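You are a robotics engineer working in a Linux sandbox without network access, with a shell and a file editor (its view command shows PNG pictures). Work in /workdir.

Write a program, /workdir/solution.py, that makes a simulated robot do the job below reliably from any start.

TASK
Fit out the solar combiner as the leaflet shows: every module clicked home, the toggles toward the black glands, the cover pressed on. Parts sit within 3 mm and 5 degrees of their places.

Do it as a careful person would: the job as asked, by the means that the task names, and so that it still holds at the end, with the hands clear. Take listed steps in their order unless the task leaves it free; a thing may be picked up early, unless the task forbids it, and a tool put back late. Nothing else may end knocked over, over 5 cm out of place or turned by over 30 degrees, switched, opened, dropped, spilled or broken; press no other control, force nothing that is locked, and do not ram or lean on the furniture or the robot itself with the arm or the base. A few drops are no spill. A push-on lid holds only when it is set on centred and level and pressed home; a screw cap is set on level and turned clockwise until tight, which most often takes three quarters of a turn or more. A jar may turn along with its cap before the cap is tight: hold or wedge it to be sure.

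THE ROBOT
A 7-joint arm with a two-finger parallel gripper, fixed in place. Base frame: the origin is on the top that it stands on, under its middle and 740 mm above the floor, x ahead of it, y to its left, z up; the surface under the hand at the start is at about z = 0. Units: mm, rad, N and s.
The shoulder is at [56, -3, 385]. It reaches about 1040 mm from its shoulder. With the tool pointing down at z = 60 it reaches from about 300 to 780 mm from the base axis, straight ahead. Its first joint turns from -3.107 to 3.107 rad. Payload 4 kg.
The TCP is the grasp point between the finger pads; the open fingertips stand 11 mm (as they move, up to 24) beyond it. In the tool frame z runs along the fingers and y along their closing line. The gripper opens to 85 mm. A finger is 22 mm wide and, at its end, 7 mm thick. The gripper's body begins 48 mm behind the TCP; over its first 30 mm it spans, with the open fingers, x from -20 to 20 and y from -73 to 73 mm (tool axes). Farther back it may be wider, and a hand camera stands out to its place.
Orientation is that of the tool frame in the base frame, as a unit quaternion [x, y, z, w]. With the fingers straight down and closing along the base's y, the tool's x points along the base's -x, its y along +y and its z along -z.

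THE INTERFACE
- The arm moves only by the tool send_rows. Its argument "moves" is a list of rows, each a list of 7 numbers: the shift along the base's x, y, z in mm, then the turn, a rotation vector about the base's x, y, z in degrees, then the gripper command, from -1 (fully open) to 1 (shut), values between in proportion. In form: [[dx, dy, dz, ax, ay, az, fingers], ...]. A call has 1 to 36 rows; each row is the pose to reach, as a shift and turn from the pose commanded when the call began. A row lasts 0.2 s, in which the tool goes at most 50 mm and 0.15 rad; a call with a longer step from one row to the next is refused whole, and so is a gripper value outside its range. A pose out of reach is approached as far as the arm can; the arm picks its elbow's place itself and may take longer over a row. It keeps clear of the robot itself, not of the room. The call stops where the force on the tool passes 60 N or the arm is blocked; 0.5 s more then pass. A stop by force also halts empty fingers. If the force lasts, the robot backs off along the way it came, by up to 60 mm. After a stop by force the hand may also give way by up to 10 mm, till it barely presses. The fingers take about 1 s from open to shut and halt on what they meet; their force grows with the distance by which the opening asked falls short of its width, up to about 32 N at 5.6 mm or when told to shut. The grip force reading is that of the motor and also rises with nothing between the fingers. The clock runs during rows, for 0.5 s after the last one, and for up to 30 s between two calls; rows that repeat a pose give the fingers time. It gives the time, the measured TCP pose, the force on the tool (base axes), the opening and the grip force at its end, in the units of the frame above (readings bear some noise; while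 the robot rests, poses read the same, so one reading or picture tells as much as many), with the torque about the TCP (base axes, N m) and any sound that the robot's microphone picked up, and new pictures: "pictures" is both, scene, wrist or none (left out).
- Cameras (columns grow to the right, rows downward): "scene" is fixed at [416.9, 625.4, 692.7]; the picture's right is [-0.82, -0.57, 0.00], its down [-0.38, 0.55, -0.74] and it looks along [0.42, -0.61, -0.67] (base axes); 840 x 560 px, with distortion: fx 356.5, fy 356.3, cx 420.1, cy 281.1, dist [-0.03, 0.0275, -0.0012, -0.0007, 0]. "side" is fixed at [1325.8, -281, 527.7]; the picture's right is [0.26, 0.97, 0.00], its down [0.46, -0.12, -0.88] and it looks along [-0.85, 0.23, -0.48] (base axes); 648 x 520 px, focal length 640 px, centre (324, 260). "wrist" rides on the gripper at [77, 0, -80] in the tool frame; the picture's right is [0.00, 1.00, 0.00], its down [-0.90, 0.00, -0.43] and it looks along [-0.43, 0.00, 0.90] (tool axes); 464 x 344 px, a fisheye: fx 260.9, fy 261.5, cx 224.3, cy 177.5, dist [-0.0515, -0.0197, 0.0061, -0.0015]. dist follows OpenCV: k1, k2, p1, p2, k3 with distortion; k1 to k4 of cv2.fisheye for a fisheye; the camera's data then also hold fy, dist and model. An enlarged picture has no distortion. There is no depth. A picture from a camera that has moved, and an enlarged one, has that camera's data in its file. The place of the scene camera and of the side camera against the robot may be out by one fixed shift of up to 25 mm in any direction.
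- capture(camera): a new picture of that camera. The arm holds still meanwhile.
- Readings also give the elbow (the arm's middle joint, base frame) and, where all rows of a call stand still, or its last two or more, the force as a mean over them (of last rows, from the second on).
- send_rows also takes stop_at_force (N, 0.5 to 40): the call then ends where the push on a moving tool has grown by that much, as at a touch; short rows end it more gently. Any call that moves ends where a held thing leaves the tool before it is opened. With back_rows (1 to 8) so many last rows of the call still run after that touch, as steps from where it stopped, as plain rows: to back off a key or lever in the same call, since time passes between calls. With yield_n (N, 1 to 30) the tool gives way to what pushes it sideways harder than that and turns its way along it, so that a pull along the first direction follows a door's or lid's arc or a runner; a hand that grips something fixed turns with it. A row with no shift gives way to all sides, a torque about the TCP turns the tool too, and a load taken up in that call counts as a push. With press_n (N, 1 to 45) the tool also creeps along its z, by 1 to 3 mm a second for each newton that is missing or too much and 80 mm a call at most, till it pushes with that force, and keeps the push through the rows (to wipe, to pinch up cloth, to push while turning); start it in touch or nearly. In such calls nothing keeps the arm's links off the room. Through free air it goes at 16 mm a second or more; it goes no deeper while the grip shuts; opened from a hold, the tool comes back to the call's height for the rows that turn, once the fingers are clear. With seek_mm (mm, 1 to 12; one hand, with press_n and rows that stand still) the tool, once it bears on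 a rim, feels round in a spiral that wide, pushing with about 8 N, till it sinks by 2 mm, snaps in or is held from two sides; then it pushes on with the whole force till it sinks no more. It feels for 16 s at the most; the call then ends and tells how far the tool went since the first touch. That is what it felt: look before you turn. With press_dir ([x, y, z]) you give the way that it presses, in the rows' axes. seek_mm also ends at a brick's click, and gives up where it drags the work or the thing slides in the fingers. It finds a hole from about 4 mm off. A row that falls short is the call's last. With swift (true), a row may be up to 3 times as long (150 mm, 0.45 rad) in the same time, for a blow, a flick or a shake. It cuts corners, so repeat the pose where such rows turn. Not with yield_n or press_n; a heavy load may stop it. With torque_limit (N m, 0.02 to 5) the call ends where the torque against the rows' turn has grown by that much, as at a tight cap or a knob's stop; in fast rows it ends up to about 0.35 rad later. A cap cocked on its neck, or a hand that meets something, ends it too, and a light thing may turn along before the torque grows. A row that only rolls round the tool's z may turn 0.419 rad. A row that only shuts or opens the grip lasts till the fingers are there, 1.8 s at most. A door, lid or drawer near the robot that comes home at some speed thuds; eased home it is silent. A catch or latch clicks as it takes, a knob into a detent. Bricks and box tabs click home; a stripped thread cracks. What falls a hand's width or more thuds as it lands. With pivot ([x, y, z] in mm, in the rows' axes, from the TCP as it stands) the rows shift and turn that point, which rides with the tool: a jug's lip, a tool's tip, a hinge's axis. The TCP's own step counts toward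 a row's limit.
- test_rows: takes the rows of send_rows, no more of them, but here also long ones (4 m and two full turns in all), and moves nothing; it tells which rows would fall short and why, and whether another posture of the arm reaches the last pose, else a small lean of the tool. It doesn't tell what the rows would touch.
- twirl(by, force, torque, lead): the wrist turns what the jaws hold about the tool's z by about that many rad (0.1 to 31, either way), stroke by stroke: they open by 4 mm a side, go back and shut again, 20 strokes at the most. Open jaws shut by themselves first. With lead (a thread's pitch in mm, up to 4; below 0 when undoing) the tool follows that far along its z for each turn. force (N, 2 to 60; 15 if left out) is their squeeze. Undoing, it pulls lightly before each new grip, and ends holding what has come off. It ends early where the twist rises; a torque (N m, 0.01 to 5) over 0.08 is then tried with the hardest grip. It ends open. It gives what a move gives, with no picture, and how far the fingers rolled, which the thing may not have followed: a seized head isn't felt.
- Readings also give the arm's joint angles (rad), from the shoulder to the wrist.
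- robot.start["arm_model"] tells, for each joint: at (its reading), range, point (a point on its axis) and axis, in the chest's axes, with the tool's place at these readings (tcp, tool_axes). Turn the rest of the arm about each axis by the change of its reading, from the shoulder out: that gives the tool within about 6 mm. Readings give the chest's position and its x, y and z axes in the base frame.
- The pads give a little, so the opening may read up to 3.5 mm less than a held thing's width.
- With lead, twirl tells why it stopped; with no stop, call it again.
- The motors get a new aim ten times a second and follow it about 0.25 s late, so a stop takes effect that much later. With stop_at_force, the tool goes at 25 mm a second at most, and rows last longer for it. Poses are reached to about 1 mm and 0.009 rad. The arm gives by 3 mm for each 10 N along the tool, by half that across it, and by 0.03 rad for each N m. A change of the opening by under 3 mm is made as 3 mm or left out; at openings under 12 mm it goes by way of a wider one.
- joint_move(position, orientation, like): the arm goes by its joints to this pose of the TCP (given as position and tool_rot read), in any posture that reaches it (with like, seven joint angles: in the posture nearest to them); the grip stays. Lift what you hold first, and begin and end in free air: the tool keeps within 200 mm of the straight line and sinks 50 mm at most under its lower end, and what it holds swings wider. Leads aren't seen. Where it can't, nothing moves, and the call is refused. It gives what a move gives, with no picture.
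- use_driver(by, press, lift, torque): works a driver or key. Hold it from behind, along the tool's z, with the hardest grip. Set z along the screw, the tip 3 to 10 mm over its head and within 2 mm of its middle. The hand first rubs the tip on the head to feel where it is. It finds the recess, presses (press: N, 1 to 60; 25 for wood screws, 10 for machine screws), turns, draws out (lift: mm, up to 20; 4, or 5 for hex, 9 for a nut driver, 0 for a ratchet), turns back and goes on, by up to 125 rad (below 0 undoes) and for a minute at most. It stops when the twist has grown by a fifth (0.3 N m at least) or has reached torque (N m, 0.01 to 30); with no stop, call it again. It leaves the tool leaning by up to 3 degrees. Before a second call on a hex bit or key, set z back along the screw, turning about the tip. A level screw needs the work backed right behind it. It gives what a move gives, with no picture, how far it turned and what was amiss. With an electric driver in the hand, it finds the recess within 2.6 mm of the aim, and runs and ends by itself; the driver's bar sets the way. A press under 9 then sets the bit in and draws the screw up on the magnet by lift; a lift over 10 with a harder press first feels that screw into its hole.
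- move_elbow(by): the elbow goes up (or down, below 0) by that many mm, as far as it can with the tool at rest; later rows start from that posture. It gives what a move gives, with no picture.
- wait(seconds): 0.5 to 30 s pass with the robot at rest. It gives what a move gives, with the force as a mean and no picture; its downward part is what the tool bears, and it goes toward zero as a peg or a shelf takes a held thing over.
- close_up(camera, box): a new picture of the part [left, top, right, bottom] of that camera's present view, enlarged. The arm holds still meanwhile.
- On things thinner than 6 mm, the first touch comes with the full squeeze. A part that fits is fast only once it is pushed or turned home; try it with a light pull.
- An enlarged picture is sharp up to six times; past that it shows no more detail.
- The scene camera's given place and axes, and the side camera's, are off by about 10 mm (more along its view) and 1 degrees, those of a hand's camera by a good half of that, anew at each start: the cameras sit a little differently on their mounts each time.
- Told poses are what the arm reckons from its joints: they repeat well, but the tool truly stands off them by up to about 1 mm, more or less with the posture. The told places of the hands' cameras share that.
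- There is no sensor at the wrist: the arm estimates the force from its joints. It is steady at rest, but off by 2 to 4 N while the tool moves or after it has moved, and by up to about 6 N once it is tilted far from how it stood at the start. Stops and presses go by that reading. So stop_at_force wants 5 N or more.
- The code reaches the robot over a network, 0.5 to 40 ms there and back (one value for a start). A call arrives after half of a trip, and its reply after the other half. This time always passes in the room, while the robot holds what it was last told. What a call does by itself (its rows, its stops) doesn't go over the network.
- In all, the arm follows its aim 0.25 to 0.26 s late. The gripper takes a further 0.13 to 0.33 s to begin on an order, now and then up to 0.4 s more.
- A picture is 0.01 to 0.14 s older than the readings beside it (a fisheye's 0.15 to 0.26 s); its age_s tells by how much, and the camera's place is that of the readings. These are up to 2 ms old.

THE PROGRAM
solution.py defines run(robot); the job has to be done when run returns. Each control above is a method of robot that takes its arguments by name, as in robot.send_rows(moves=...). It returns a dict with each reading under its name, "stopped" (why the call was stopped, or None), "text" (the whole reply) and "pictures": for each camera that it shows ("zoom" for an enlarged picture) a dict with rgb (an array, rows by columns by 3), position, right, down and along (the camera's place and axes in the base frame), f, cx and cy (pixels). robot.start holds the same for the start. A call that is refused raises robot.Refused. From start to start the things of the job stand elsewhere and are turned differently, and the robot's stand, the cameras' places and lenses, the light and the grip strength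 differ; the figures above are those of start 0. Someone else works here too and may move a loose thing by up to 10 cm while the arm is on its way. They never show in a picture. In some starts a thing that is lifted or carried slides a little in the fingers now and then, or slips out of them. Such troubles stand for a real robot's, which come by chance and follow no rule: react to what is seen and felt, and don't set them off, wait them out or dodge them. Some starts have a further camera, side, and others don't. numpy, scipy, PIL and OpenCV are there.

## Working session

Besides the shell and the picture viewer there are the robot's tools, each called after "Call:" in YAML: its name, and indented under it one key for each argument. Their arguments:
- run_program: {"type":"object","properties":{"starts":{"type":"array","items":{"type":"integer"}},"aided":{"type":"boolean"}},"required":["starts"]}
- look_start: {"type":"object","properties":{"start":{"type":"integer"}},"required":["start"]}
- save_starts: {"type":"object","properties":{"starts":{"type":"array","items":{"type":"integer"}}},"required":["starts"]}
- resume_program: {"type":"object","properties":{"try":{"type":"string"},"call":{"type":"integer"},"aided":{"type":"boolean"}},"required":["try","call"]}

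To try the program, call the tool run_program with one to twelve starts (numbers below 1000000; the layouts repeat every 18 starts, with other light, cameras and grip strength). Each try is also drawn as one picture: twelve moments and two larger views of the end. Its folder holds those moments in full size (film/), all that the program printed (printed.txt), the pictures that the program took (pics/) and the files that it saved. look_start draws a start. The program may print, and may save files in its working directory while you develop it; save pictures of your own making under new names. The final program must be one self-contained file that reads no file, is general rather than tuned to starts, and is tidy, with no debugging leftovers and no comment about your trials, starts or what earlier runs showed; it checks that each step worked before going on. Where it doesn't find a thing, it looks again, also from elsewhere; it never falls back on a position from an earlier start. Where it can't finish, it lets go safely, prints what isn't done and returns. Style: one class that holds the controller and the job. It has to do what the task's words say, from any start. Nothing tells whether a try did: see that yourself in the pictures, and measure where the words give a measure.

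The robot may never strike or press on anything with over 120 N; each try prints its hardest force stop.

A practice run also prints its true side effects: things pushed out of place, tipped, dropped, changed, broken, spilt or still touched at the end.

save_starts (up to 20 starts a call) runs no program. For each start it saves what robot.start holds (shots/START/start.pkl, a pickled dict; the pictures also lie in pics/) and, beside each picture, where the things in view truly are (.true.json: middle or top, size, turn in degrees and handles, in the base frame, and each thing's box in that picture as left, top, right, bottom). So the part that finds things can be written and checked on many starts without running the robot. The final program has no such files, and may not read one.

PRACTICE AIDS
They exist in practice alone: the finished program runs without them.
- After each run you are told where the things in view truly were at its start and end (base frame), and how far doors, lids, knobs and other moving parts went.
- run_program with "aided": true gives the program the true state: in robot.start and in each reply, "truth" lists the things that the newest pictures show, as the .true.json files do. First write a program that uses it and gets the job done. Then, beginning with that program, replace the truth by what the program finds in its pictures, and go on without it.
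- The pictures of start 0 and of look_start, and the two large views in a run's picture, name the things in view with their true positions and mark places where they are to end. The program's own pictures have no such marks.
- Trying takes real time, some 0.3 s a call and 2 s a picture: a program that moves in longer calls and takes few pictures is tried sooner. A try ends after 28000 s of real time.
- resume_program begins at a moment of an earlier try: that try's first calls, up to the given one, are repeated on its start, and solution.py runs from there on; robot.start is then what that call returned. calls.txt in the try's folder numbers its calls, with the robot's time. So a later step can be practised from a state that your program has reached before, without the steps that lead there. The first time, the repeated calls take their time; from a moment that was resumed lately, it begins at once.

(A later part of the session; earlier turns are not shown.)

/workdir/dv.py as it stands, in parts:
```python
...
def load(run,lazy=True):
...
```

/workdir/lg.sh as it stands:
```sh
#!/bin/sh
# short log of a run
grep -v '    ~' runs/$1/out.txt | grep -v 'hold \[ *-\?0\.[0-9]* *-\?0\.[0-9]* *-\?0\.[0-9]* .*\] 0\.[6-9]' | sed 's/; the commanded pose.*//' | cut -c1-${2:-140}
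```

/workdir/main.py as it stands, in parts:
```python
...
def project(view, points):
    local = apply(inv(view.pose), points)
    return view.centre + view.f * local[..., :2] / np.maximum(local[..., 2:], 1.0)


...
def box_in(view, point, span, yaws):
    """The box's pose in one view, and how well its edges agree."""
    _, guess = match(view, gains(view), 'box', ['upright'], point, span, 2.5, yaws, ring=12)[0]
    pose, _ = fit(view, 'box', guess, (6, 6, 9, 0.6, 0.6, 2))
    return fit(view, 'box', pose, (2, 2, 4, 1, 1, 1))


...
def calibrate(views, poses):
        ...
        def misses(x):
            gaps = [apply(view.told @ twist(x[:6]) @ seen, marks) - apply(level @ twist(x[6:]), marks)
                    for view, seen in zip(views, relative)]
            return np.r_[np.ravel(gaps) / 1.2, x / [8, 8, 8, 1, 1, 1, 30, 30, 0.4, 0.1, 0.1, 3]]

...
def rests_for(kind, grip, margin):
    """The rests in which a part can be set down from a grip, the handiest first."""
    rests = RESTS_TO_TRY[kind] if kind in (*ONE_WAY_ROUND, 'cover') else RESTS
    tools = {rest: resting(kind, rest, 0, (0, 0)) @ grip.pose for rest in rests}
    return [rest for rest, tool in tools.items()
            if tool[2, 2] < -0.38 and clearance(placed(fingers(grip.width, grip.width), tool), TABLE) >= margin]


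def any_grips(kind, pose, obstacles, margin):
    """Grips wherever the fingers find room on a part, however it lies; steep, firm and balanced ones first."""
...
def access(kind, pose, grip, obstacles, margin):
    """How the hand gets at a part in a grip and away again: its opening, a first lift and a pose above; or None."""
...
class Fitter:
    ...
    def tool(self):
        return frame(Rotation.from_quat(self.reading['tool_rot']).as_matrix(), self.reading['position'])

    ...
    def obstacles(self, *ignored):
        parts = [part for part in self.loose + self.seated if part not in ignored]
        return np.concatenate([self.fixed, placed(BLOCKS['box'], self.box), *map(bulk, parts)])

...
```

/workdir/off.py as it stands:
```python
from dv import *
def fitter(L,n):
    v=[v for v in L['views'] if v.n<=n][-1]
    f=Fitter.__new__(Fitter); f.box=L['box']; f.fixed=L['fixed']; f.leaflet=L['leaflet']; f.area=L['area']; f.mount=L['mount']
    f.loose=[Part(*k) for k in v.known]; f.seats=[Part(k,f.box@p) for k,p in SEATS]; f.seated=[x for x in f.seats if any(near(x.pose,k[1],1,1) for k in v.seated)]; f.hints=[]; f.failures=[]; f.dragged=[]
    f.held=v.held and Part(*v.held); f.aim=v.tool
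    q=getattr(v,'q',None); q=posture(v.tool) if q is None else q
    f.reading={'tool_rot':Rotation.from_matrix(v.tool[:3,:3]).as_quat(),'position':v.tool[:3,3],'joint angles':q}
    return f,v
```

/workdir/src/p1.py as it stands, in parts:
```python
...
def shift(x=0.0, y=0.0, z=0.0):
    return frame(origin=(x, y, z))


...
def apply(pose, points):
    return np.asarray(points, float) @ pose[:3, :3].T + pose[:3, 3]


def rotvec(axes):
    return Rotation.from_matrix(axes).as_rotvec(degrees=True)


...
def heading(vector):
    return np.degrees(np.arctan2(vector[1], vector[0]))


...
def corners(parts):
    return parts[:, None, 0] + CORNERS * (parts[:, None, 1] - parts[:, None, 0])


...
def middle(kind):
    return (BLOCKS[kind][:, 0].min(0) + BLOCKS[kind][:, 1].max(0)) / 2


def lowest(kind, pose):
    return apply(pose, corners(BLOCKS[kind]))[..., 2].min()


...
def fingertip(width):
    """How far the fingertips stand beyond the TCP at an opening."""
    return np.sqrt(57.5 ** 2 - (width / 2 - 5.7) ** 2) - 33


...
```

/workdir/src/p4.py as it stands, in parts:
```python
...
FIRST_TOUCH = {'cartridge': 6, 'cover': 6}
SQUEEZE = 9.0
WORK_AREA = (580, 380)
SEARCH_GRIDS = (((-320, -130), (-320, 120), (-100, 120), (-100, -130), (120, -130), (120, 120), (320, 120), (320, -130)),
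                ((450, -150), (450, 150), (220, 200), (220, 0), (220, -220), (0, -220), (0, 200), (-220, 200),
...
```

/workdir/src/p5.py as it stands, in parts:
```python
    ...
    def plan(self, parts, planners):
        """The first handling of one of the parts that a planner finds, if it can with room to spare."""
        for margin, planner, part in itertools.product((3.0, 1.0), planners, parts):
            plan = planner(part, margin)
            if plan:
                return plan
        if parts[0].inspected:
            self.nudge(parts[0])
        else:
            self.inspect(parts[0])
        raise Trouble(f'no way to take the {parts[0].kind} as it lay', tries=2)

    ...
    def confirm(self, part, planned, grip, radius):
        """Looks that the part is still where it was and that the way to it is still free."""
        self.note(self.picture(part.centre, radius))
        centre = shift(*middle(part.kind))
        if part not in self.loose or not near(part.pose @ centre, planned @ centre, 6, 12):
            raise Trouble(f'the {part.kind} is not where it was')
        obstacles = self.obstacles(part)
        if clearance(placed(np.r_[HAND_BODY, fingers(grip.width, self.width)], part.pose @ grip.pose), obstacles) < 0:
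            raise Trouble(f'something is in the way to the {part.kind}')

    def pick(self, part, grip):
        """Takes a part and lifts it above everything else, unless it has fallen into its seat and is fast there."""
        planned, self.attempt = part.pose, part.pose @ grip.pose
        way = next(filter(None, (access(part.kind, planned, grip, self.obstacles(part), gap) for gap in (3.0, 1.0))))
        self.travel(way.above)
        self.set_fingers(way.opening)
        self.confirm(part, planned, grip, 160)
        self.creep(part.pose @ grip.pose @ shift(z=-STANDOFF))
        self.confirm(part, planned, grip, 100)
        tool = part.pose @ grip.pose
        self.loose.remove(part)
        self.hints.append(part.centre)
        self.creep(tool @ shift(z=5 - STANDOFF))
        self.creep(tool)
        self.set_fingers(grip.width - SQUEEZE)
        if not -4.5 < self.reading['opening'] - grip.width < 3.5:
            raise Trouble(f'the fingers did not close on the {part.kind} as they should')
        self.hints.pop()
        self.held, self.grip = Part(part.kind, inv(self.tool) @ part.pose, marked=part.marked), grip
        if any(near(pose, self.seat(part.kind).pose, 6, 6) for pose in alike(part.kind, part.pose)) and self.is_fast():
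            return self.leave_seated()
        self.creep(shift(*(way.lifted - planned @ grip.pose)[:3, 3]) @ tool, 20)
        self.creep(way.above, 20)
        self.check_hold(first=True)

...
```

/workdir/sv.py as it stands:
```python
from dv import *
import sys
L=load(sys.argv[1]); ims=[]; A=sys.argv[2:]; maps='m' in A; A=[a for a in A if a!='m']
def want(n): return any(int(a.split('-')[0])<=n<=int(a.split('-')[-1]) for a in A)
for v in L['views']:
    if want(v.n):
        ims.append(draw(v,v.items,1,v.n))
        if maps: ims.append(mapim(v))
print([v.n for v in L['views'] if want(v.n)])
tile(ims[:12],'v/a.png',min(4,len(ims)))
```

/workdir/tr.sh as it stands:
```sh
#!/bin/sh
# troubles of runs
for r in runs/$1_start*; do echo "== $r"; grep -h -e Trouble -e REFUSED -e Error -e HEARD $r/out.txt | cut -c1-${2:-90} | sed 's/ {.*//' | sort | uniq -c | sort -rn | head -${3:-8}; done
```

Call:
run_program:
  starts: [105,107,110,111,112]
  aided: true

```text
start 105: the program ran to its end; ended at 3086 s after 1749 calls; force stops 0; side effects: none; picture: runs/046_start105/film.png
truly, at the start (base frame, mm): string breaker middle [461.0, 430.0, 36.0], turned -172.0 degrees; string breaker middle [543.0, 379.0, 36.0], turned -166.0 degrees; string breaker middle [506.0, 505.0, 36.0], turned -127.0 degrees; string breaker middle [590.0, 416.0, 36.0], turned -140.0 degrees; main isolator middle [618.0, 604.0, 18.0], turned -119.0 degrees; surge base middle [713.0, 320.0, 18.0], turned 76.0 degrees; surge cartridge middle [545.0, 117.0, 9.0], turned 170.0 degrees; surge cartridge middle [255.0, 264.0, 9.0], turned -54.0 degrees; end stop middle [313.0, 162.0, 5.0], turned 160.0 degrees; clear cover middle [322.0, -25.0, 39.0], turned -140.0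 degrees; leaflet middle [727.0, 89.0, 133.0], turned -135.0 degrees
truly, at the end (base frame, mm): string breaker middle [458.0, 239.0, 43.0], turned -135.0 degrees; string breaker middle [471.0, 252.0, 43.0], turned -135.0 degrees; string breaker middle [496.0, 277.0, 43.0], turned -135.0 degrees; string breaker middle [484.0, 265.0, 43.0], turned -135.0 degrees; main isolator middle [439.0, 220.0, 43.0], turned -135.0 degrees; surge base middle [414.0, 195.0, 30.0], turned 45.0 degrees; surge cartridge middle [408.0, 189.0, 50.0], turned -135.0 degrees; surge cartridge middle [420.0, 201.0, 51.0], turned 45.0 degrees; end stop middle [397.0, 178.0, 24.0], turned -135.0 degrees; clear cover middle [449.0, 230.0, 65.0], turned -135.0 degrees; leaflet middle [727.0, 89.0, 133.0], turned -135.0 degrees
done seated 10 picks 44 troubles 16 cpu 441 wall 1550

start 107: the program ran to its end; ended at 3413 s after 1858 calls; force stops 0; side effects: none; picture: runs/046_start107/film.png
truly, at the start (base frame, mm): string breaker middle [617.0, 314.0, 36.0], turned -139.0 degrees; string breaker middle [684.0, 334.0, 36.0], turned 177.0 degrees; string breaker middle [726.0, 323.0, 36.0], turned -180.0 degrees; string breaker middle [800.0, 197.0, 36.0], turned -146.0 degrees; main isolator middle [686.0, 138.0, 18.0], turned 32.0 degrees; surge base middle [460.0, 114.0, 18.0], turned -121.0 degrees; surge cartridge middle [548.0, 398.0, 9.0], turned 70.0 degrees; surge cartridge middle [321.0, 439.0, 9.0], turned 121.0 degrees; end stop middle [101.0, 269.0, 5.0], turned 8.0 degrees; clear cover middle [287.0, 138.0, 39.0], turned 98.0 degrees
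truly, at the end (base frame, mm): string breaker middle [547.0, 245.0, 43.0], turned -180.0 degrees; string breaker middle [493.0, 245.0, 43.0], turned -180.0 degrees; string breaker middle [529.0, 245.0, 43.0], turned -180.0 degrees; string breaker middle [511.0, 245.0, 43.0], turned -180.0 degrees; main isolator middle [466.0, 245.0, 43.0], turned 180.0 degrees; surge base middle [430.0, 245.0, 30.0], turned 0.0 degrees; surge cartridge middle [439.0, 245.0, 51.0], turned -180.0 degrees; surge cartridge middle [421.0, 245.0, 51.0], turned 180.0 degrees; end stop middle [406.0, 255.0, 25.0], turned 178.0 degrees; clear cover middle [287.0, 138.0, 39.0], turned 98.0 degrees; leaflet middle [440.0, -93.0, 133.0], turned 177.0 degrees
done seated 8 picks 37 troubles 25 cpu 578 wall 1721

start 110: the program ran to its end; ended at 2518 s after 1410 calls; force stops 0; side effects: none; picture: runs/046_start110/film.png
truly, at the start (base frame, mm): string breaker middle [578.0, 314.0, 36.0], turned -134.0 degrees; string breaker middle [658.0, 317.0, 36.0], turned -129.0 degrees; string breaker middle [708.0, 381.0, 36.0], turned -162.0 degrees; string breaker middle [573.0, 416.0, 36.0], turned -127.0 degrees; main isolator middle [555.0, 131.0, 18.0], turned 100.0 degrees; surge base middle [564.0, 517.0, 18.0], turned -130.0 degrees; surge cartridge middle [400.0, 477.0, 9.0], turned 106.0 degrees; surge cartridge middle [303.0, 268.0, 9.0], turned 161.0 degrees; end stop middle [394.0, 361.0, 5.0], turned -48.0 degrees; clear cover middle [321.0, -30.0, 39.0], turned -150.0 degrees
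truly, at the end (base frame, mm): string breaker middle [471.0, 252.0, 43.0], turned -135.0 degrees; string breaker middle [496.0, 277.0, 43.0], turned -135.0 degrees; string breaker middle [458.0, 239.0, 43.0], turned -135.0 degrees; string breaker middle [484.0, 265.0, 43.0], turned -135.0 degrees; main isolator middle [439.0, 220.0, 43.0], turned -135.0 degrees; surge base middle [414.0, 195.0, 30.0], turned -135.0 degrees; surge cartridge middle [407.0, 188.0, 50.0], turned -135.0 degrees; surge cartridge middle [420.0, 201.0, 51.0], turned 45.0 degrees; end stop middle [397.0, 178.0, 24.0], turned -135.0 degrees; clear cover middle [449.0, 230.0, 65.0], turned -135.0 degrees; leaflet middle [626.0, -89.0, 133.0], turned -142.0 degrees
done seated 10 picks 36 troubles 8 cpu 336 wall 1248

start 111: the program ran to its end; ended at 2517 s after 1439 calls; force stops 0; side effects: none; picture: runs/046_start111/film.png
truly, at the start (base frame, mm): string breaker middle [369.0, 50.0, 36.0], turned 49.0 degrees; string breaker middle [464.0, -43.0, 36.0], turned 27.0 degrees; string breaker middle [390.0, -99.0, 36.0], turned 31.0 degrees; string breaker middle [371.0, -150.0, 36.0], turned 54.0 degrees; main isolator middle [589.0, -23.0, 18.0], turned 149.0 degrees; surge base middle [260.0, 100.0, 18.0], turned 122.0 degrees; surge cartridge middle [325.0, 186.0, 9.0], turned -21.0 degrees; surge cartridge middle [774.0, 130.0, 9.0], turned -173.0 degrees; end stop middle [676.0, 264.0, 5.0], turned 147.0 degrees; clear cover middle [619.0, 386.0, 39.0], turned 56.0 degrees; leaflet middle [286.0, 381.0, 133.0], turned 46.0 degrees
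truly, at the end (base frame, mm): string breaker middle [436.0, 89.0, 43.0], turned 45.0 degrees; string breaker middle [448.0, 102.0, 43.0], turned 45.0 degrees; string breaker middle [423.0, 76.0, 43.0], turned 45.0 degrees; string breaker middle [461.0, 115.0, 43.0], turned 45.0 degrees; main isolator middle [480.0, 134.0, 43.0], turned 45.0 degrees; surge base middle [506.0, 159.0, 30.0], turned -135.0 degrees; surge cartridge middle [499.0, 153.0, 51.0], turned 45.0 degrees; surge cartridge middle [511.0, 165.0, 51.0], turned 45.0 degrees; end stop middle [522.0, 175.0, 24.0], turned 45.0 degrees; clear cover middle [470.0, 124.0, 65.0], turned 45.0 degrees; leaflet middle [286.0, 381.0, 133.0], turned 46.0 degrees
done seated 10 picks 36 troubles 10 cpu 324 wall 1226

start 112: the program ran to its end; ended at 2612 s after 1409 calls; force stops 0; side effects: none; picture: runs/046_start112/film.png
truly, at the start (base frame, mm): string breaker middle [671.0, -144.0, 36.0], turned 130.0 degrees; string breaker middle [627.0, -257.0, 36.0], turned 124.0 degrees; string breaker middle [734.0, -149.0, 36.0], turned 132.0 degrees; string breaker middle [738.0, -383.0, 36.0], turned 165.0 degrees; main isolator middle [547.0, -365.0, 18.0], turned 63.0 degrees; surge base middle [830.0, -234.0, 18.0], turned 12.0 degrees; surge cartridge middle [530.0, -19.0, 9.0], turned -103.0 degrees; surge cartridge middle [425.0, -264.0, 9.0], turned 162.0 degrees; end stop middle [440.0, 70.0, 5.0], turned 163.0 degrees; clear cover middle [285.0, -66.0, 39.0], turned 100.0 degrees; leaflet middle [243.0, -407.0, 133.0], turned 140.0 degrees
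truly, at the end (base frame, mm): string breaker middle [560.0, -214.0, 43.0], turned 135.0 degrees; string breaker middle [535.0, -188.0, 43.0], turned 135.0 degrees; string breaker middle [547.0, -201.0, 43.0], turned 135.0 degrees; string breaker middle [522.0, -175.0, 43.0], turned 135.0 degrees; main isolator middle [503.0, -156.0, 43.0], turned 135.0 degrees; surge base middle [477.0, -131.0, 30.0], turned -45.0 degrees; surge cartridge middle [484.0, -137.0, 51.0], turned 135.0 degrees; surge cartridge middle [471.0, -124.0, 51.0], turned 135.0 degrees; end stop middle [461.0, -115.0, 24.0], turned -45.0 degrees; clear cover middle [513.0, -166.0, 65.0], turned 135.0 degrees; leaflet middle [243.0, -407.0, 133.0], turned 140.0 degrees
done seated 10 picks 36 troubles 8 cpu 379 wall 1349
```

```bash
cd /workdir; ./tr.sh 046; ./lg.sh 046_start107 170 | grep -v hold | sed -n '/DROP end stop/,$p' | head -70
```

```text
== runs/046_start105
      8 Trouble: forced.
      2 Trouble: the cartridge has moved in the fingers.
      1 Trouble: the hand did not get through (stopped in row 4: the held thing left the tool; the
      1 Trouble: the hand did not get through (stopped in row 3: the held thing left the tool; the
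      1 Trouble: the hand did not get through (stopped in row 3: the force on the tool changed by 
      1 Trouble: the breaker is not where it was.
      1 Trouble: the breaker has moved in the fingers.
      1 Trouble: the arm did not get there (the held thing left the tool; the commanded pose is no
== runs/046_start107
     13 Trouble: no way to take the end stop as it lay.
      7 Trouble: forced.
      2 Trouble: the arm did not get there (the held thing left the tool; the commanded pose is no
      1 Trouble: the hand did not get through (stopped in row 3: the held thing left the tool; the
      1 Trouble: the hand did not get through (stopped in row 2: the held thing left the tool; the
      1 Trouble: no free way for the arm.
      1    HEARD joint_move thud
== runs/046_start110
      8 Trouble: forced.
      5 REFUSED joint_move it found no way there; nothing moved
== runs/046_start111
      8 Trouble: forced.
      1 Trouble: the isolator is not where it was.
      1 Trouble: the end stop did not get down to the table.
      1 REFUSED joint_move it found no way there; nothing moved
== runs/046_start112
      8 Trouble: forced.
[1371 2392s] DROP end stop descent 64
Trouble: forced.
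[1380 2402s]   UNSEEN end stop [405.0, 255.0, 25.0] box [74. -9. 25.] tilt 11 [5.0, 46.0]
[1408 2447s] study [76. -0. 20.] calls 31 [('end s:up(405,255)0.82', (1), [75.0, -10.0, 25.0], 11, (0.4))]
[1408 2447s] nudge end s:up(405,255)0.82
[1408 2447s] NUDGE []
Trouble: no way to take the end stop as it lay.
[1443 2523s] study [ 75. -10.  25.] calls 32 [('end s:up(405,255)0.81', (1), [75.0, -10.0, 25.0], 10, (0.4))]
[1443 2523s] nudge end s:up(405,255)0.81
[1443 2523s] NUDGE []
Trouble: no way to take the end stop as it lay.
[1478 2597s] study [ 75. -10.  25.] calls 32 [('end s:up(405,255)0.83', (1), [75.0, -9.0, 25.0], 10, (0.3))]
[1478 2597s] nudge end s:up(405,255)0.83
[1482 2630s]    stop stopped in row 6: the force on the tool changed by as much as was asked
[1486 2638s] NUDGE [array([86. , -6.7, 66.3])]
Trouble: no way to take the end stop as it lay.
[1522 2696s] study [ 75. -10.  25.] calls 33 [('end s:up(405,255)0.81', (1), [75.0, -10.0, 25.0], 10, (0.6))]
[1522 2696s] nudge end s:up(405,255)0.81
[1522 2696s] NUDGE []
Trouble: no way to take the end stop as it lay.
[1557 2769s] study [ 75. -10.  25.] calls 32 [('end s:up(405,255)0.82', (1), [75.0, -10.0, 25.0], 11, (0.5))]
[1557 2769s] nudge end s:up(405,255)0.82
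[1561 2803s]    stop stopped in row 6: the force on the tool changed by as much as was asked
[1565 2812s] NUDGE [array([99. ,  0.5, 66.2])]
Trouble: no way to take the end stop as it lay.
[1601 2867s] study [ 75. -10.  25.] calls 33 [('end s:up(405,256)0.82', (1), [75.0, -10.0, 25.0], 11, (0.8))]
[1601 2867s] nudge end s:up(405,256)0.82
[1601 2867s] NUDGE []
Trouble: no way to take the end stop as it lay.
[1636 2941s] study [ 75. -10.  25.] calls 32 [('end s:up(405,255)0.82', (1), [75.0, -10.0, 25.0], 11, (0.5))]
[1636 2941s] nudge end s:up(405,255)0.82
[1636 2941s] NUDGE []
Trouble: no way to take the end stop as it lay.
[1671 3013s] study [ 75. -10.  25.] calls 32 [('end s:up(405,256)0.83', (1), [75.0, -10.0, 25.0], 11, (0.7))]
[1671 3013s] nudge end s:up(405,256)0.83
[1671 3013s] NUDGE []
Trouble: no way to take the end stop as it lay.
[1706 3082s] study [ 75. -10.  25.] calls 32 [('end s:up(405,256)0.83', (1), [75.0, -10.0, 25.0], 10, (0.7))]
[1706 3082s] nudge end s:up(405,256)0.83
[1706 3082s] NUDGE []
Trouble: no way to take the end stop as it lay.
[1741 3152s] study [ 75. -10.  25.] calls 32 [('end s:up(405,256)0.83', (1), [75.0, -10.0, 25.0], 11, (0.7))]
[1741 3152s] nudge end s:up(405,256)0.83
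[1741 3152s] NUDGE []
Trouble: no way to take the end stop as it lay.
[1776 3223s] study [ 75. -10.  25.] calls 32 [('end s:up(405,256)0.83', (1), [75.0, -10.0, 25.0], 10, (0.9))]
[1776 3223s] nudge end s:up(405,256)0.83
[1776 3223s] NUDGE []
Trouble: no way to take the end stop as it lay.
[1811 3294s] study [ 74. -10.  25.] calls 32 [('end s:up(405,256)0.79', (1), [75.0, -10.0, 25.0], 10, (0.7))]
[1811 3294s] nudge end s:up(405,256)0.79
[1815 3329s]    stop stopped in row 6: the force on the tool changed by as much as was asked
[1819 3337s] NUDGE [array([86.2, 22.8, 66.3])]
Trouble: no way to take the end stop as it lay.
[1825 3343s]   UNSEEN end stop [406.0, 255.0, 25.0] box [73. -9. 25.] tilt 11 [5.0, 46.0]
[1854 3391s] study [ 75. -10.  25.] calls 32 [('end s:up(405,256)0.82', (1), [74.0, -10.0, 25.0], 10, (1.4))]
[1854 3391s] nudge end s:up(405,256)0.82
[1854 3391s] NUDGE []
Trouble: no way to take the end stop as it lay.
Not fitted: end stop, cover.
```

```bash
cd /workdir && python3 sv.py 046_start107 1380-1392 && cat > t66.py <<'E'
from off import *
L=load('046_start107'); f,v=fitter(L,1408)
p=[x for x in f.loose if x.kind=='end stop'][0]; B=inv(f.box)@p.pose; print(B, rotvec(B[:3,:3])); print(apply(B,corners(BLOCKS['end stop'])[2]))
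obs=f.obstacles(p)
for m in (1,0.5,0,-0.5,-1):
    G=list(any_grips(p.kind,p.pose,obs,m)); print(m,len(G),sum(bool(access(p.kind,p.pose,g,obs,m)) for g in G[:100]),sum(bool(rests_for(p.kind,g,1.5)) for g in G[:100]))
    if G: print(apply(B@G[0].pose,[0,0,fingertip(G[0].width)]),G[0].width,(B@G[0].pose)[:3,2])
E
python3 t66.py
```

```text
[1380, 1384, 1387, 1390]
[[ 1.    0.01  0.01 74.39]
 [-0.01  0.98 -0.19 -6.47]
 [-0.01  0.19  0.98  8.57]
 [ 0.    0.    0.    1.  ]] [10.75  0.67 -0.61]
[[ 69.68 -29.46   9.35]
 [ 69.97 -34.68  36.86]
 [ 70.21  14.75  17.74]
 [ 70.5    9.53  45.24]
 [ 78.68 -29.55   9.24]
 [ 78.97 -34.77  36.74]
 [ 79.2   14.66  17.62]
 [ 79.5    9.44  45.13]]
1 0 0 0
0.5 0 0 0
0 20 16 20
[ 79.03 -11.33  33.92] 45 [-0.21  0.18 -0.96]
-0.5 44 34 44
[ 80.87 -11.15  32.85] 45 [ 0.    0.19 -0.98]
-1 86 74 86
[ 80.88 -10.62  30.07] 45 [ 0.    0.19 -0.98]
```

View /workdir/v/a.png

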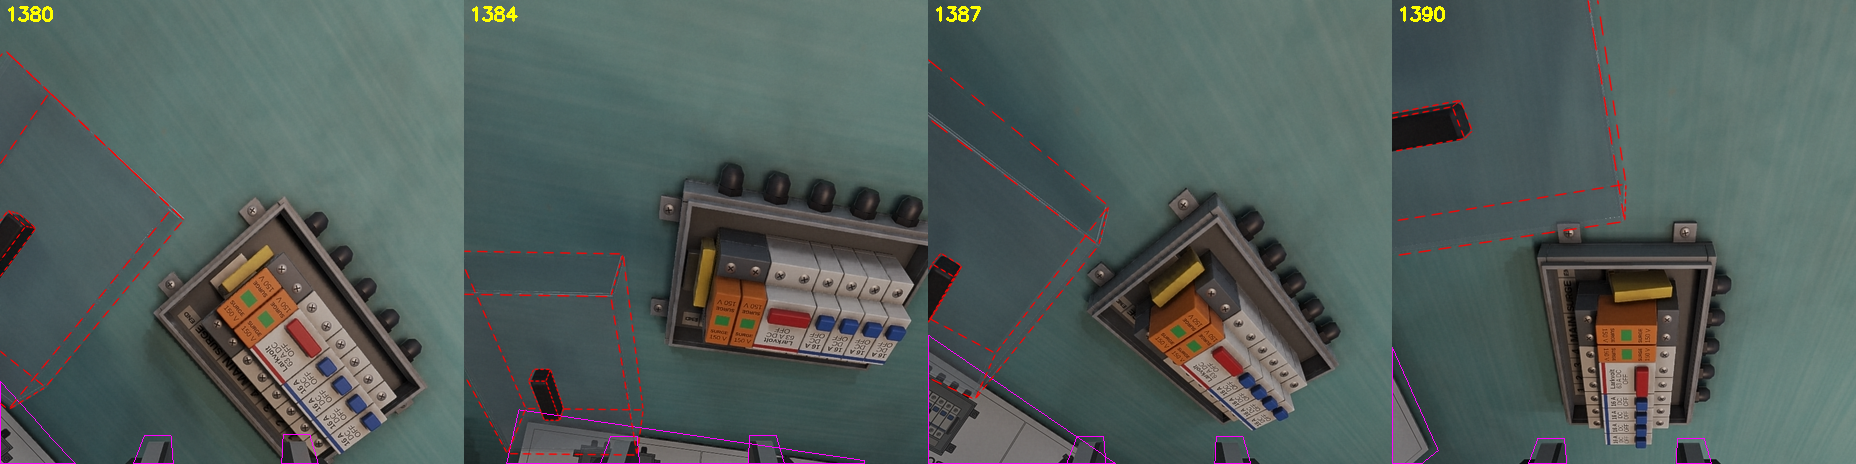

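```bash
cd /workdir && python3 - <<'E'
def sub(f,a,b):
    s=open(f).read(); assert s.count(a)==1,(f,a,s.count(a)); open(f,'w').write(s.replace(a,b))
sub('src/p4.py',"SQUEEZE = 9.0\n","SQUEEZE = 9.0\nMARGINS = (3.0, 1.0, 0.0, -0.8)\n")
sub('src/p5.py',"itertools.product((3.0, 1.0), planners, parts)","itertools.product(MARGINS, planners, parts)")
sub('src/p5.py',"for gap in (3.0, 1.0))))","for gap in MARGINS)))")
sub('src/p5.py',"part.pose @ grip.pose), obstacles) < 0:","part.pose @ grip.pose), obstacles) < -2:")
E
./build.sh; cat > solution.py <<'E'
import sys; sys.path.insert(0,'/workdir'); import dev1
def run(robot): dev1.run(robot,('046_start107',1408))
E
```

```text
(no output)
```

Call:
resume_program:
  try: "046_start107"
  call: 1408
  aided: true

```text
start 107: the program ran to its end; ended at 2650 s after 120 calls; force stops 0; side effects: none; picture: runs/047_start107/film.png
truly, at the start (base frame, mm): string breaker middle [617.0, 314.0, 36.0], turned -139.0 degrees; string breaker middle [684.0, 334.0, 36.0], turned 177.0 degrees; string breaker middle [726.0, 323.0, 36.0], turned -180.0 degrees; string breaker middle [800.0, 197.0, 36.0], turned -146.0 degrees; main isolator middle [686.0, 138.0, 18.0], turned 32.0 degrees; surge base middle [460.0, 114.0, 18.0], turned -121.0 degrees; surge cartridge middle [548.0, 398.0, 9.0], turned 70.0 degrees; surge cartridge middle [321.0, 439.0, 9.0], turned 121.0 degrees; end stop middle [101.0, 269.0, 5.0], turned 8.0 degrees; clear cover middle [287.0, 138.0, 39.0], turned 98.0 degrees
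truly, at the end (base frame, mm): string breaker middle [547.0, 245.0, 43.0], turned -180.0 degrees; string breaker middle [493.0, 245.0, 43.0], turned -180.0 degrees; string breaker middle [529.0, 245.0, 43.0], turned -180.0 degrees; string breaker middle [511.0, 245.0, 43.0], turned -180.0 degrees; main isolator middle [466.0, 245.0, 43.0], turned 180.0 degrees; surge base middle [430.0, 245.0, 30.0], turned 0.0 degrees; surge cartridge middle [439.0, 245.0, 51.0], turned -180.0 degrees; surge cartridge middle [421.0, 245.0, 51.0], turned 180.0 degrees; end stop middle [407.0, 245.0, 24.0], turned -180.0 degrees; clear cover middle [480.0, 245.0, 65.0], turned -180.0 degrees; leaflet middle [440.0, -93.0, 133.0], turned 177.0 degrees
done seated 10 picks 3 troubles 0 cpu 19 wall 78
```

```bash
cd /workdir && ./lg.sh 046_start111 150 | grep -B9 -A8 'did not get down'; echo; ./lg.sh 046_start107 150 | grep -B4 -A5 'no free way'; echo; ./lg.sh 046_start105 150 | grep -B5 -A5 'through (stopped in row 3: the force'; grep -h DETOUR runs/046*/out.txt | cut -c1-150
```

```text
[1174 2040s] inspect end s:up(571,-100)0.89
[1181 2052s] PICK end s:up(570,-99)0.88 w 45 tilt 0
[1201 2089s] DROP end stop descent 38
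Trouble: forced.
[1210 2100s]   UNSEEN end stop [539.0, 170.0, 25.0] box [ 81. -16.  25.] tilt 11 [5.0, 46.0]
[1236 2141s] study [76. -0. 20.] calls 29 [('end s:up(539,170)0.82', (1), [81.0, -16.0, 25.0], 11, (0.8))]
[1236 2141s] PICK end s:up(539,170)0.82 w 45 tilt 11
[1257 2200s] put_down upright
[1265 2211s]    stop stopped in row 9: the force on the tool changed by as much as was asked
Trouble: the end stop did not get down to the table.
[1271 2220s]   note - + end s:up(593,-40)0.98
[1271 2220s] study [ -28. -200.   20.] calls 3 [('end s:up(593,-40)0.98', (0), [-29.0, -202.0, 17.0], 0, (0.9))]
[1271 2220s] inspect end s:up(593,-40)0.98
[1281 2241s] PICK end s:up(593,-39)0.91 w 45 tilt 0
[1296 2268s] push_home
[1315 2294s]   seat e0.83/0.4/0.2 calls 0 [([0.4, -0.6, 0.6], 0)]
[1315 2294s] SEATED end stop
[1315 2294s] inspect cover:up(617,385)0.72

[351 600s]   seat b0.99/0.5/0.1* calls 0 [([-0.6, 0.7, 0.5], 0)]
[351 600s] SEATED breaker
[351 600s] PICK break:ri(148,449)1.00* w 45 tilt 45
[366 626s] put_down upright
Trouble: no free way for the arm.
[371 630s] put_down right
[379 643s]    stop stopped in row 10: the force on the tool changed by as much as was asked
[384 652s] PICK break:ri(208,359)1.01* w 45 tilt 45
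[388 655s]   note - cover:up(287,138)0.81 cartr:le(549,398)0.87* + cartr:le(549,398)0.88
[388 655s]   UNSEEN clear cover [287.0, 138.0, 39.0] box [193. 107.  39.] tilt 0 [0.0, 77.0]

[425 723s] study [-130. -192.   10.] calls 31 []
[429 732s]   note - + cover:up(323,-25)0.68
[433 740s] study [270.  91.  40.] calls 8 [('cover:up(321,-23)0.80', (0), [269.0, 88.0, 39.0], 0, (2.8))]
[433 740s] PICK break:le(455,506)0.85* w 45 tilt 10
[445 770s]    stop stopped in row 3: the force on the tool changed by as much as was asked
Trouble: the hand did not get through (stopped in row 3: the force on the tool changed by as much as was asked
[451 780s]   note - + break:le(454,508)1.07*
[451 780s] study [-196. -192.    9.] calls 3 [('break:le(454,508)1.07*', (0), [-198.0, -196.0, 11.0], 90, (2.7))]
[451 780s] PICK break:le(454,508)1.07* w 45 tilt 0
[465 803s]   hold [-1.2  0.1 -0.2 -0.1  0.   0. ] 0.79 open 45.1
[465 803s] put_down left
[648 1135s] DETOUR 1.6 0.2 [0.71, 0.99, -0.0, 1.56, 0.93, -0.29, -0.68] [0.97, 0.81, -0.0, 1.57, 1.08, 0.25, 0.13] 0.01 True
[1125 1984s] DETOUR 0.9 0.0 [1.33, 0.22, -0.02, 2.08, 1.07, 0.57, 1.48] [1.39, 0.26, 0.04, 2.09, 0.96, 0.5, 1.57] 0.1 True
[576 992s] DETOUR 0.9 0.0 [0.15, 0.19, 0.04, 2.16, 1.51, 0.46, -1.94] [0.13, 0.35, 0.02, 2.19, 1.03, 0.15, -1.52] 0.03 True
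[1159 2141s] DETOUR 0.8 0.2 [-0.29, 0.92, -0.49, 2.28, -0.38, -0.86, -2.62] [0.09, 0.69, -0.24, 1.99, 0.4, 0.01, -2.55] 0.25 True
```

```bash
cd /workdir && ./lg.sh 046_start105 190 | awk -F'[][ ]' '$2>=330 && $2<=446 || $1!=""' | sed -n '/^\[3[3-9]/,/^\[445/p' | head -30
```

```text
[330 581s] push_home
[350 609s]   seat b0.99/0.4/0.2* calls 0 [([0.1, -1.9, 2.6], 0)]
[350 609s] SEATED breaker
[350 609s] PICK break:up(545,379)0.90* w 45 tilt 0
[364 630s] push_home
[370 639s]   hold [0. 0. 0. 0. 0. 0.] 0.55 open 44.7
[384 658s]   seat b0.99/0.1/0.2* calls 0 [([0.4, -1.8, 2.6], 0)]
[384 658s] SEATED breaker
[384 658s] PICK break:le(411,456)0.83* w 80 tilt 30
[388 663s]   note - cover:up(323,-25)0.71 +
[388 663s]   UNSEEN clear cover [322.0, -25.0, 39.0] box [270.  90.  41.] tilt 0 [0.0, 77.0]
[391 668s]   note - break:le(408,458)0.93* + break:le(455,506)0.86*
Trouble: the breaker is not where it was.
[425 723s] study [-130. -192.   10.] calls 31 []
[429 732s]   note - + cover:up(323,-25)0.68
[433 740s] study [270.  91.  40.] calls 8 [('cover:up(321,-23)0.80', (0), [269.0, 88.0, 39.0], 0, (2.8))]
[433 740s] PICK break:le(455,506)0.85* w 45 tilt 10
[445 770s]    stop stopped in row 3: the force on the tool changed by as much as was asked
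```

```bash
cd /workdir && python3 sv.py 046_start105 388 434-451; sed -n '434,447p' runs/046_start105/calls.txt | tr '\n' ';'
```

```text
[388, 440, 443, 451]
434 750.2 s joint_move;435 753.5 s joint_move;436 756.7 s joint_move;437 760.0 s joint_move;438 761.0 s send_rows;439 762.0 s wait;440 762.0 s close_up;441 765.5 s send_rows;442 766.5 s wait;443 766.5 s close_up;444 767.4 s send_rows;445 769.9 s send_rows;446 771.2 s send_rows;447 773.9 s send_rows;
```

View /workdir/v/a.png

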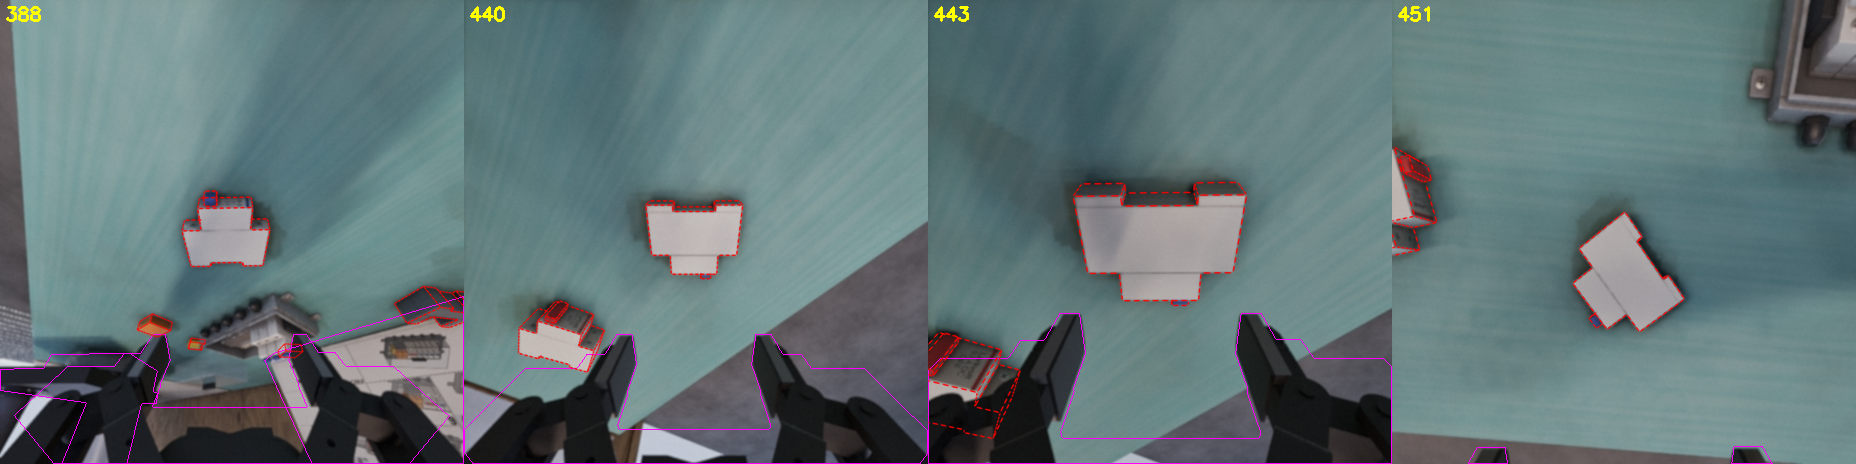

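```bash
cd /workdir && cat > t67.py <<'E'
from off import *
import glob,os
L=load('046_start105'); 
for v in L['views']:
    if v.n in (440,443,451):
        p=[k for k in v.items if k[0]=='breaker'][0]; print(v.n,apply(p[1],middle('breaker')),lowest('breaker',p[1]),[t['centre'] for t in v.truth if 'breaker' in t['name'] and t['centre'][2]<20])
for r in sorted(glob.glob('runs/046*')+glob.glob('runs/039*')+glob.glob('runs/044*')):
    L=load(os.path.basename(r)); z=[lowest(k[0],k[1]) for v in L['views'] if not v.held for k in v.items if k[0] in('breaker','isolator','cartridge') and np.linalg.norm(apply(k[1],middle(k[0]))-v.tool[:3,3])<75 and lowest(k[0],k[1])<4 and abs(k[1][2,:3]).max()>.998]
    print(r[5:],'box z',round(L['box'][2,3],1),'mount',L['mount'][:3,3],'parts z',np.round(np.percentile(z,[0,50,100]),1))
E
python3 t67.py
```

```text
440 [455.19 504.1    7.19] -1.71805627181757 [[453.0, 505.0, 9.0]]
443 [455.07 503.91   6.91] -2.0095317078608526 [[453.0, 505.0, 9.0]]
451 [453.72 507.72   8.71] -0.09013382483473187 [[451.0, 508.0, 9.0]]
039_start100 box z -0.0 mount [  2.76   2.95 -12.14] parts z [-0.8 -0.5 -0. ]
039_start101 box z -0.1 mount [ 3.05  3.38 -7.68] parts z [-1.  -0.6 -0.1]
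039_start102 box z -0.2 mount [-3.61 -0.51  8.19] parts z [-1.2 -0.8 -0.3]
039_start103 box z -0.2 mount [2.6  2.37 3.92] parts z [-1.1 -0.8 -0.2]
039_start104 box z -0.4 mount [-0.63  1.96 -9.76] parts z [-1.  -0.5  0.1]
039_start37 box z -0.3 mount [-0.91  0.68  1.74] parts z [-1.4 -0.8 -0.4]
044_start105 box z -2.3 mount [ 0.58  0.43 -6.75] parts z [-1.3 -0.7 -0.1]
044_start106 box z -0.3 mount [1.03 7.87 2.21] parts z [-1.9 -0.8 -0.4]
044_start107 box z -0.0 mount [  2.31  -0.22 -10.66] parts z [-1.6 -0.5  0.1]
044_start108 box z -0.2 mount [-4.11  1.26  6.2 ] parts z [-1.1 -0.7 -0.2]
044_start109 box z -0.3 mount [ 7.06 -0.8   9.53] parts z [-1.1 -0.8  1. ]
046_start105 box z -2.2 mount [ 0.42  0.33 -6.76] parts z [-2.5 -1.5 -0.5]
046_start107 box z -0.2 mount [  3.92  -0.84 -10.82] parts z [-1.1 -0.4  0.3]
046_start110 box z -1.0 mount [  2.8   -3.25 -10.13] parts z [-1.9 -1.2 -0.2]
046_start111 box z -0.4 mount [ 2.21 -1.9  -2.48] parts z [-1.3 -0.7 -0.1]
046_start112 box z -0.5 mount [ 7.83  0.52 -7.1 ] parts z [-1.5 -1.  -0.3]
```

```bash
cd /workdir && cat > t68.py <<'E'
from off import *
import sys
for run in sys.argv[1:]:
    L=load(run); V=[v for v in L['views'][:12] if np.allclose(v.pose,v.told) or True]
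    print(run,'box',L['box'][:3,3],rotvec(L['box'][:3,:3]),'mount',L['mount'][:3,3],rotvec(L['mount'][:3,:3]))
    for v in V[2:11]:
        v.pose=v.told@L['mount']
        if np.linalg.norm(project(v,L['box'][:3,3])-v.size/2)>120: continue
        p,m=fit(v,'box',L['box'],(2,2,3,.5,.5,.5))
        print(v.n,round(m,2),(p-L['box'])[:3,3],rotvec((p@inv(L['box']))[:3,:3]),'eye',v.pose[:3,3].round(),'q',v.q.round(1),[t['centre'] for t in v.truth if 'combiner' in t['name']])
E
python3 t68.py 046_start105 046_start110 046_start111
```

```text
046_start105 box [450.54 229.24  -2.24] [   0.01    0.01 -135.27] mount [ 0.42  0.33 -6.76] [ 0.21 -0.7   0.28]
14 0.81 [ 0.05 -0.35  0.21] [ 0.   -0.08 -0.07] eye [416. 170. 281.] q [ 0.6  0.6  0.   1.8 -0.1  0.7 -2.5] []
20 0.64 [-0.54 -0.1  -0.1 ] [0.04 0.04 0.12] eye [367. 304. 290.] q [ 1.2  0.7  0.   1.8  0.7  0.9 -2.4] []
27 0.78 [ 0.07 -0.07  0.03] [-0.01 -0.01  0.07] eye [554. 297. 265.] q [ 0.5  0.8 -0.   1.4  0.   1.2 -0. ] []
34 0.8 [-0.41 -0.49 -0.64] [-0.14  0.11 -0.06] eye [472. 129. 291.] q [-0.2  0.7 -0.1  1.8 -0.7  0.9  2.4] []
40 0.81 [0.   0.41 0.09] [ 0.05 -0.02 -0.  ] eye [378. 234. 281.] q [ 0.5  0.6 -0.   1.8  0.1  0.7  2.5] []
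046_start110 box [449.37 230.36  -1.04] [   0.02   -0.01 -134.98] mount [  2.8   -3.25 -10.13] [0.03 0.52 0.12]
14 0.87 [-0.26 -0.17  0.25] [-0.07  0.03  0.01] eye [413. 156. 283.] q [ 0.5  0.6  0.   1.8 -0.1  0.7 -2.5] []
20 0.85 [-0.48  0.03 -0.18] [-0.19 -0.02  0.  ] eye [373. 290. 295.] q [ 1.2  0.7  0.   1.8  0.7  0.9 -2.4] []
27 0.86 [ 0.13 -0.08 -0.1 ] [ 0.06 -0.04  0.01] eye [565. 282. 265.] q [ 0.5  0.8 -0.   1.4  0.   1.2 -0. ] []
34 0.86 [ 0.09 -0.38 -0.16] [-0.07 -0.01 -0.02] eye [476. 118. 295.] q [-0.2  0.7 -0.   1.8 -0.7  0.9  2.4] []
40 0.85 [ 0.07 -0.01  0.01] [-0.   -0.07  0.03] eye [377. 226. 283.] q [ 0.5  0.6 -0.   1.8  0.1  0.7  2.5] []
046_start111 box [470.11 123.83  -0.37] [ 0.    0.01 45.04] mount [ 2.21 -1.9  -2.48] [-0.37  0.08  0.11]
18 0.89 [-0.12  0.08 -0.25] [ 0.04  0.07 -0.01] eye [418.  69. 276.] q [ 0.3  0.5  0.   1.9 -0.1  0.6 -2.5] []
24 0.82 [-0.04  0.2  -0.06] [-0.06 -0.12  0.03] eye [406. 206. 286.] q [ 1.   0.7  0.   1.9  0.7  0.9 -2.4] []
31 0.88 [ 0.22 -0.36  0.04] [ 0.04 -0.04 -0.03] eye [584. 152. 260.] q [ 0.3  0.7 -0.   1.5  0.   1.2  0. ] []
38 0.85 [-0.14 -0.31 -0.01] [0.04 0.11 0.04] eye [466.  14. 286.] q [-0.4  0.7 -0.   1.9 -0.7  0.9  2.4] []
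44 0.88 [-0.18  0.08  0.09] [-0.04  0.1  -0.03] eye [399. 140. 276.] q [ 0.3  0.5 -0.   1.9  0.1  0.6  2.5] []
```

```bash
cd /workdir && cat > t69.py <<'E'
from off import *
import sys,main,inspect as I
src=I.getsource(main.calibrate)
def variant(s):
    g=dict(main.__dict__); exec(src.replace('30, 30, 0.4, 0.1, 0.1, 3',s),g); return g['calibrate']
VAR=[variant('30, 30, 0.4, 0.1, 0.1, 3'),variant('30, 30, 0.05, 0.1, 0.1, 3')]
for run in sys.argv[1:]:
    L=load(run); V=L['views']; k=next(i for i,v in enumerate(V) if i>3 and not np.allclose(v.pose,v.told,atol=1e-3) and not np.allclose(V[i+1].pose,V[i+1].told,atol=1e-3))
    C=[];P=[]
    for v in V[2:k+1]:
        if v.known: continue
        v.pose=v.told; c=L['box'][:3,3]*[1,1,0]+15*UP
        if abs(np.linalg.norm(v.pose[:3,3]-c)-290)>45: continue
        p,m=box_in(v,c,35,heading(L['box'][:3,0])+np.arange(-3,3.1,1)); v.maps=None
        if m>.45: C.append(v);P.append(p)
    close=[(v,k) for v in V if not v.held and v.truth for k in v.items if k[0] in('breaker','isolator','cartridge') and np.linalg.norm(apply(k[1],middle(k[0]))-v.tool[:3,3])<75 and lowest(k[0],k[1])<3 and abs(k[1][2,:3]).max()>.998][:14]
    out=f'{run} n{len(C)}'
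    for cal in VAR:
        m,b=cal(C,P); E=[]
        for v,k in close:
            v.pose=v.told@m; p=k[1]
            for _ in range(2):
                p=shift(z=-lowest(k[0],p))@p; p,_=fit(v,k[0],p,(3,3,1,.2,.2,4))
            c=apply(p,middle(k[0])); t=min(v.truth,key=lambda t:np.linalg.norm(c-t['centre'])); E.append(np.r_[(c-t['centre'])[:2],lowest(k[0],p),((c-t['centre'])*[1,1,0])@v.tool[:3,:2]])
        E=np.array(E); out+=f' | z {b[2,3]:.1f} mz {m[2,3]:.1f} xy rms {np.sqrt((E[:,:2]**2).sum(1).mean()):.2f} low {E[:,2].mean():.1f} tool {E[:,3:].mean(0).round(1)}'
    print(out,flush=True)
E
(python3 t69.py 046_start105 046_start110 046_start111 046_start112 046_start107 044_start106 > a.txt & python3 t69.py 044_start108 044_start109 039_start100 039_start101 039_start102 039_start103 039_start104 039_start37 > b.txt; wait); cat a.txt b.txt
```

```text
046_start105 n9 | z -2.2 mz -6.7 xy rms 2.12 low -1.0 tool [ 1.  -0.5] | z -0.0 mz -10.7 xy rms 2.35 low 0.5 tool [1. 1.]
046_start110 n9 | z -1.0 mz -10.1 xy rms 0.65 low -0.7 tool [0.1 0. ] | z 0.0 mz -19.1 xy rms 4.43 low 0.3 tool [1.8 2.7]
046_start111 n9 | z -0.4 mz -2.5 xy rms 0.64 low -0.5 tool [-0.3  0.3] | z -0.0 mz -2.9 xy rms 0.61 low -0.3 tool [-0.1  0.3]
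046_start112 n9 | z -0.5 mz -7.1 xy rms 0.71 low -0.6 tool [-0.   0.3] | z 0.0 mz -12.4 xy rms 2.80 low 0.3 tool [1.6 1. ]
046_start107 n9 | z -0.2 mz -10.8 xy rms 1.05 low -0.2 tool [-0.   0.3] | z -0.0 mz -17.6 xy rms 3.07 low 0.5 tool [0.3 2.1]
044_start106 n9 | z -0.3 mz 2.2 xy rms 0.95 low -0.6 tool [0.2 0.4] | z 0.0 mz 2.5 xy rms 3.31 low 0.1 tool [-1.8  2.3]
044_start108 n9 | z -0.2 mz 6.2 xy rms 1.03 low -0.5 tool [0.  0.1] | z -0.0 mz 7.8 xy rms 1.80 low -0.8 tool [-1.  1.]
044_start109 n9 | z -0.3 mz 9.5 xy rms 0.66 low -0.5 tool [-0.1 -0. ] | z 0.0 mz 18.5 xy rms 6.83 low -0.1 tool [1.9 6. ]
039_start100 n9 | z -0.0 mz -12.1 xy rms 1.31 low -0.4 tool [-0.4 -0.2] | z -0.0 mz -20.4 xy rms 3.38 low 0.5 tool [-2.3  0.8]
039_start101 n9 | z -0.1 mz -7.7 xy rms 1.00 low -0.4 tool [0.1 0.3] | z 0.0 mz -10.6 xy rms 1.16 low 0.8 tool [-0.  -0.5]
039_start102 n9 | z -0.2 mz 8.2 xy rms 0.72 low -0.5 tool [-0.2  0.3] | z -0.0 mz 13.8 xy rms 3.51 low -0.2 tool [-0.6 -3.3]
039_start103 n9 | z -0.2 mz 3.9 xy rms 0.36 low -0.5 tool [-0. -0.] | z -0.0 mz 3.9 xy rms 0.45 low -0.4 tool [-0.2 -0. ]
039_start104 n9 | z -0.4 mz -9.8 xy rms 1.17 low -0.3 tool [0.3 0. ] | z -0.0 mz -14.3 xy rms 1.33 low 0.8 tool [-0.5 -0.6]
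039_start37 n9 | z -0.3 mz 1.7 xy rms 0.48 low -0.5 tool [-0.1  0.3] | z -0.0 mz 1.5 xy rms 0.50 low -0.4 tool [-0.2  0.2]
```

```bash
cd /workdir && sed -i 's/        m,b=cal(C,P); E=\[\]/        [setattr(v,"pose",v.told) for v in C]; m,b=cal(C,P); E=[]/' t69.py && (python3 t69.py 046_start105 046_start110 046_start111 046_start112 046_start107 044_start106 > a.txt & python3 t69.py 044_start108 044_start109 039_start100 039_start101 039_start102 039_start103 039_start104 039_start37 > b.txt; wait); cat a.txt b.txt
```

```text
046_start105 n9 | z -2.2 mz -6.7 xy rms 2.12 low -1.0 tool [ 1.  -0.5] | z -0.0 mz -8.7 xy rms 1.92 low -0.2 tool [ 0.5 -0.4]
046_start110 n9 | z -1.0 mz -10.1 xy rms 0.65 low -0.7 tool [0.1 0. ] | z -0.0 mz -11.0 xy rms 0.69 low -0.3 tool [-0.1  0.1]
046_start111 n9 | z -0.4 mz -2.5 xy rms 0.64 low -0.5 tool [-0.3  0.3] | z -0.0 mz -2.8 xy rms 0.68 low -0.3 tool [-0.3  0.3]
046_start112 n9 | z -0.5 mz -7.1 xy rms 0.71 low -0.6 tool [-0.   0.3] | z -0.0 mz -7.5 xy rms 0.71 low -0.4 tool [-0.1  0.3]
046_start107 n9 | z -0.2 mz -10.8 xy rms 1.05 low -0.2 tool [-0.   0.3] | z -0.0 mz -11.0 xy rms 1.03 low -0.1 tool [-0.   0.3]
044_start106 n9 | z -0.3 mz 2.2 xy rms 0.95 low -0.6 tool [0.2 0.4] | z -0.0 mz 1.9 xy rms 0.92 low -0.4 tool [0.1 0.4]
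044_start108 n9 | z -0.2 mz 6.2 xy rms 1.03 low -0.5 tool [0.  0.1] | z -0.0 mz 6.0 xy rms 1.06 low -0.4 tool [0.  0.1]
044_start109 n9 | z -0.3 mz 9.5 xy rms 0.66 low -0.5 tool [-0.1 -0. ] | z -0.0 mz 9.3 xy rms 0.75 low -0.4 tool [-0.1 -0.1]
039_start100 n9 | z -0.0 mz -12.1 xy rms 1.31 low -0.4 tool [-0.4 -0.2] | z -0.0 mz -12.2 xy rms 1.30 low -0.4 tool [-0.4 -0.2]
039_start101 n9 | z -0.1 mz -7.7 xy rms 1.00 low -0.4 tool [0.1 0.3] | z -0.0 mz -7.8 xy rms 0.99 low -0.4 tool [0.1 0.3]
039_start102 n9 | z -0.2 mz 8.2 xy rms 0.72 low -0.5 tool [-0.2  0.3] | z -0.0 mz 8.0 xy rms 0.76 low -0.4 tool [-0.2  0.3]
039_start103 n9 | z -0.2 mz 3.9 xy rms 0.36 low -0.5 tool [-0. -0.] | z -0.0 mz 3.7 xy rms 0.37 low -0.4 tool [-0.  -0.1]
039_start104 n9 | z -0.4 mz -9.8 xy rms 1.17 low -0.3 tool [0.3 0. ] | z -0.0 mz -10.1 xy rms 1.07 low -0.2 tool [0.2 0. ]
039_start37 n9 | z -0.3 mz 1.7 xy rms 0.48 low -0.5 tool [-0.1  0.3] | z -0.0 mz 1.5 xy rms 0.49 low -0.4 tool [-0.1  0.3]
```

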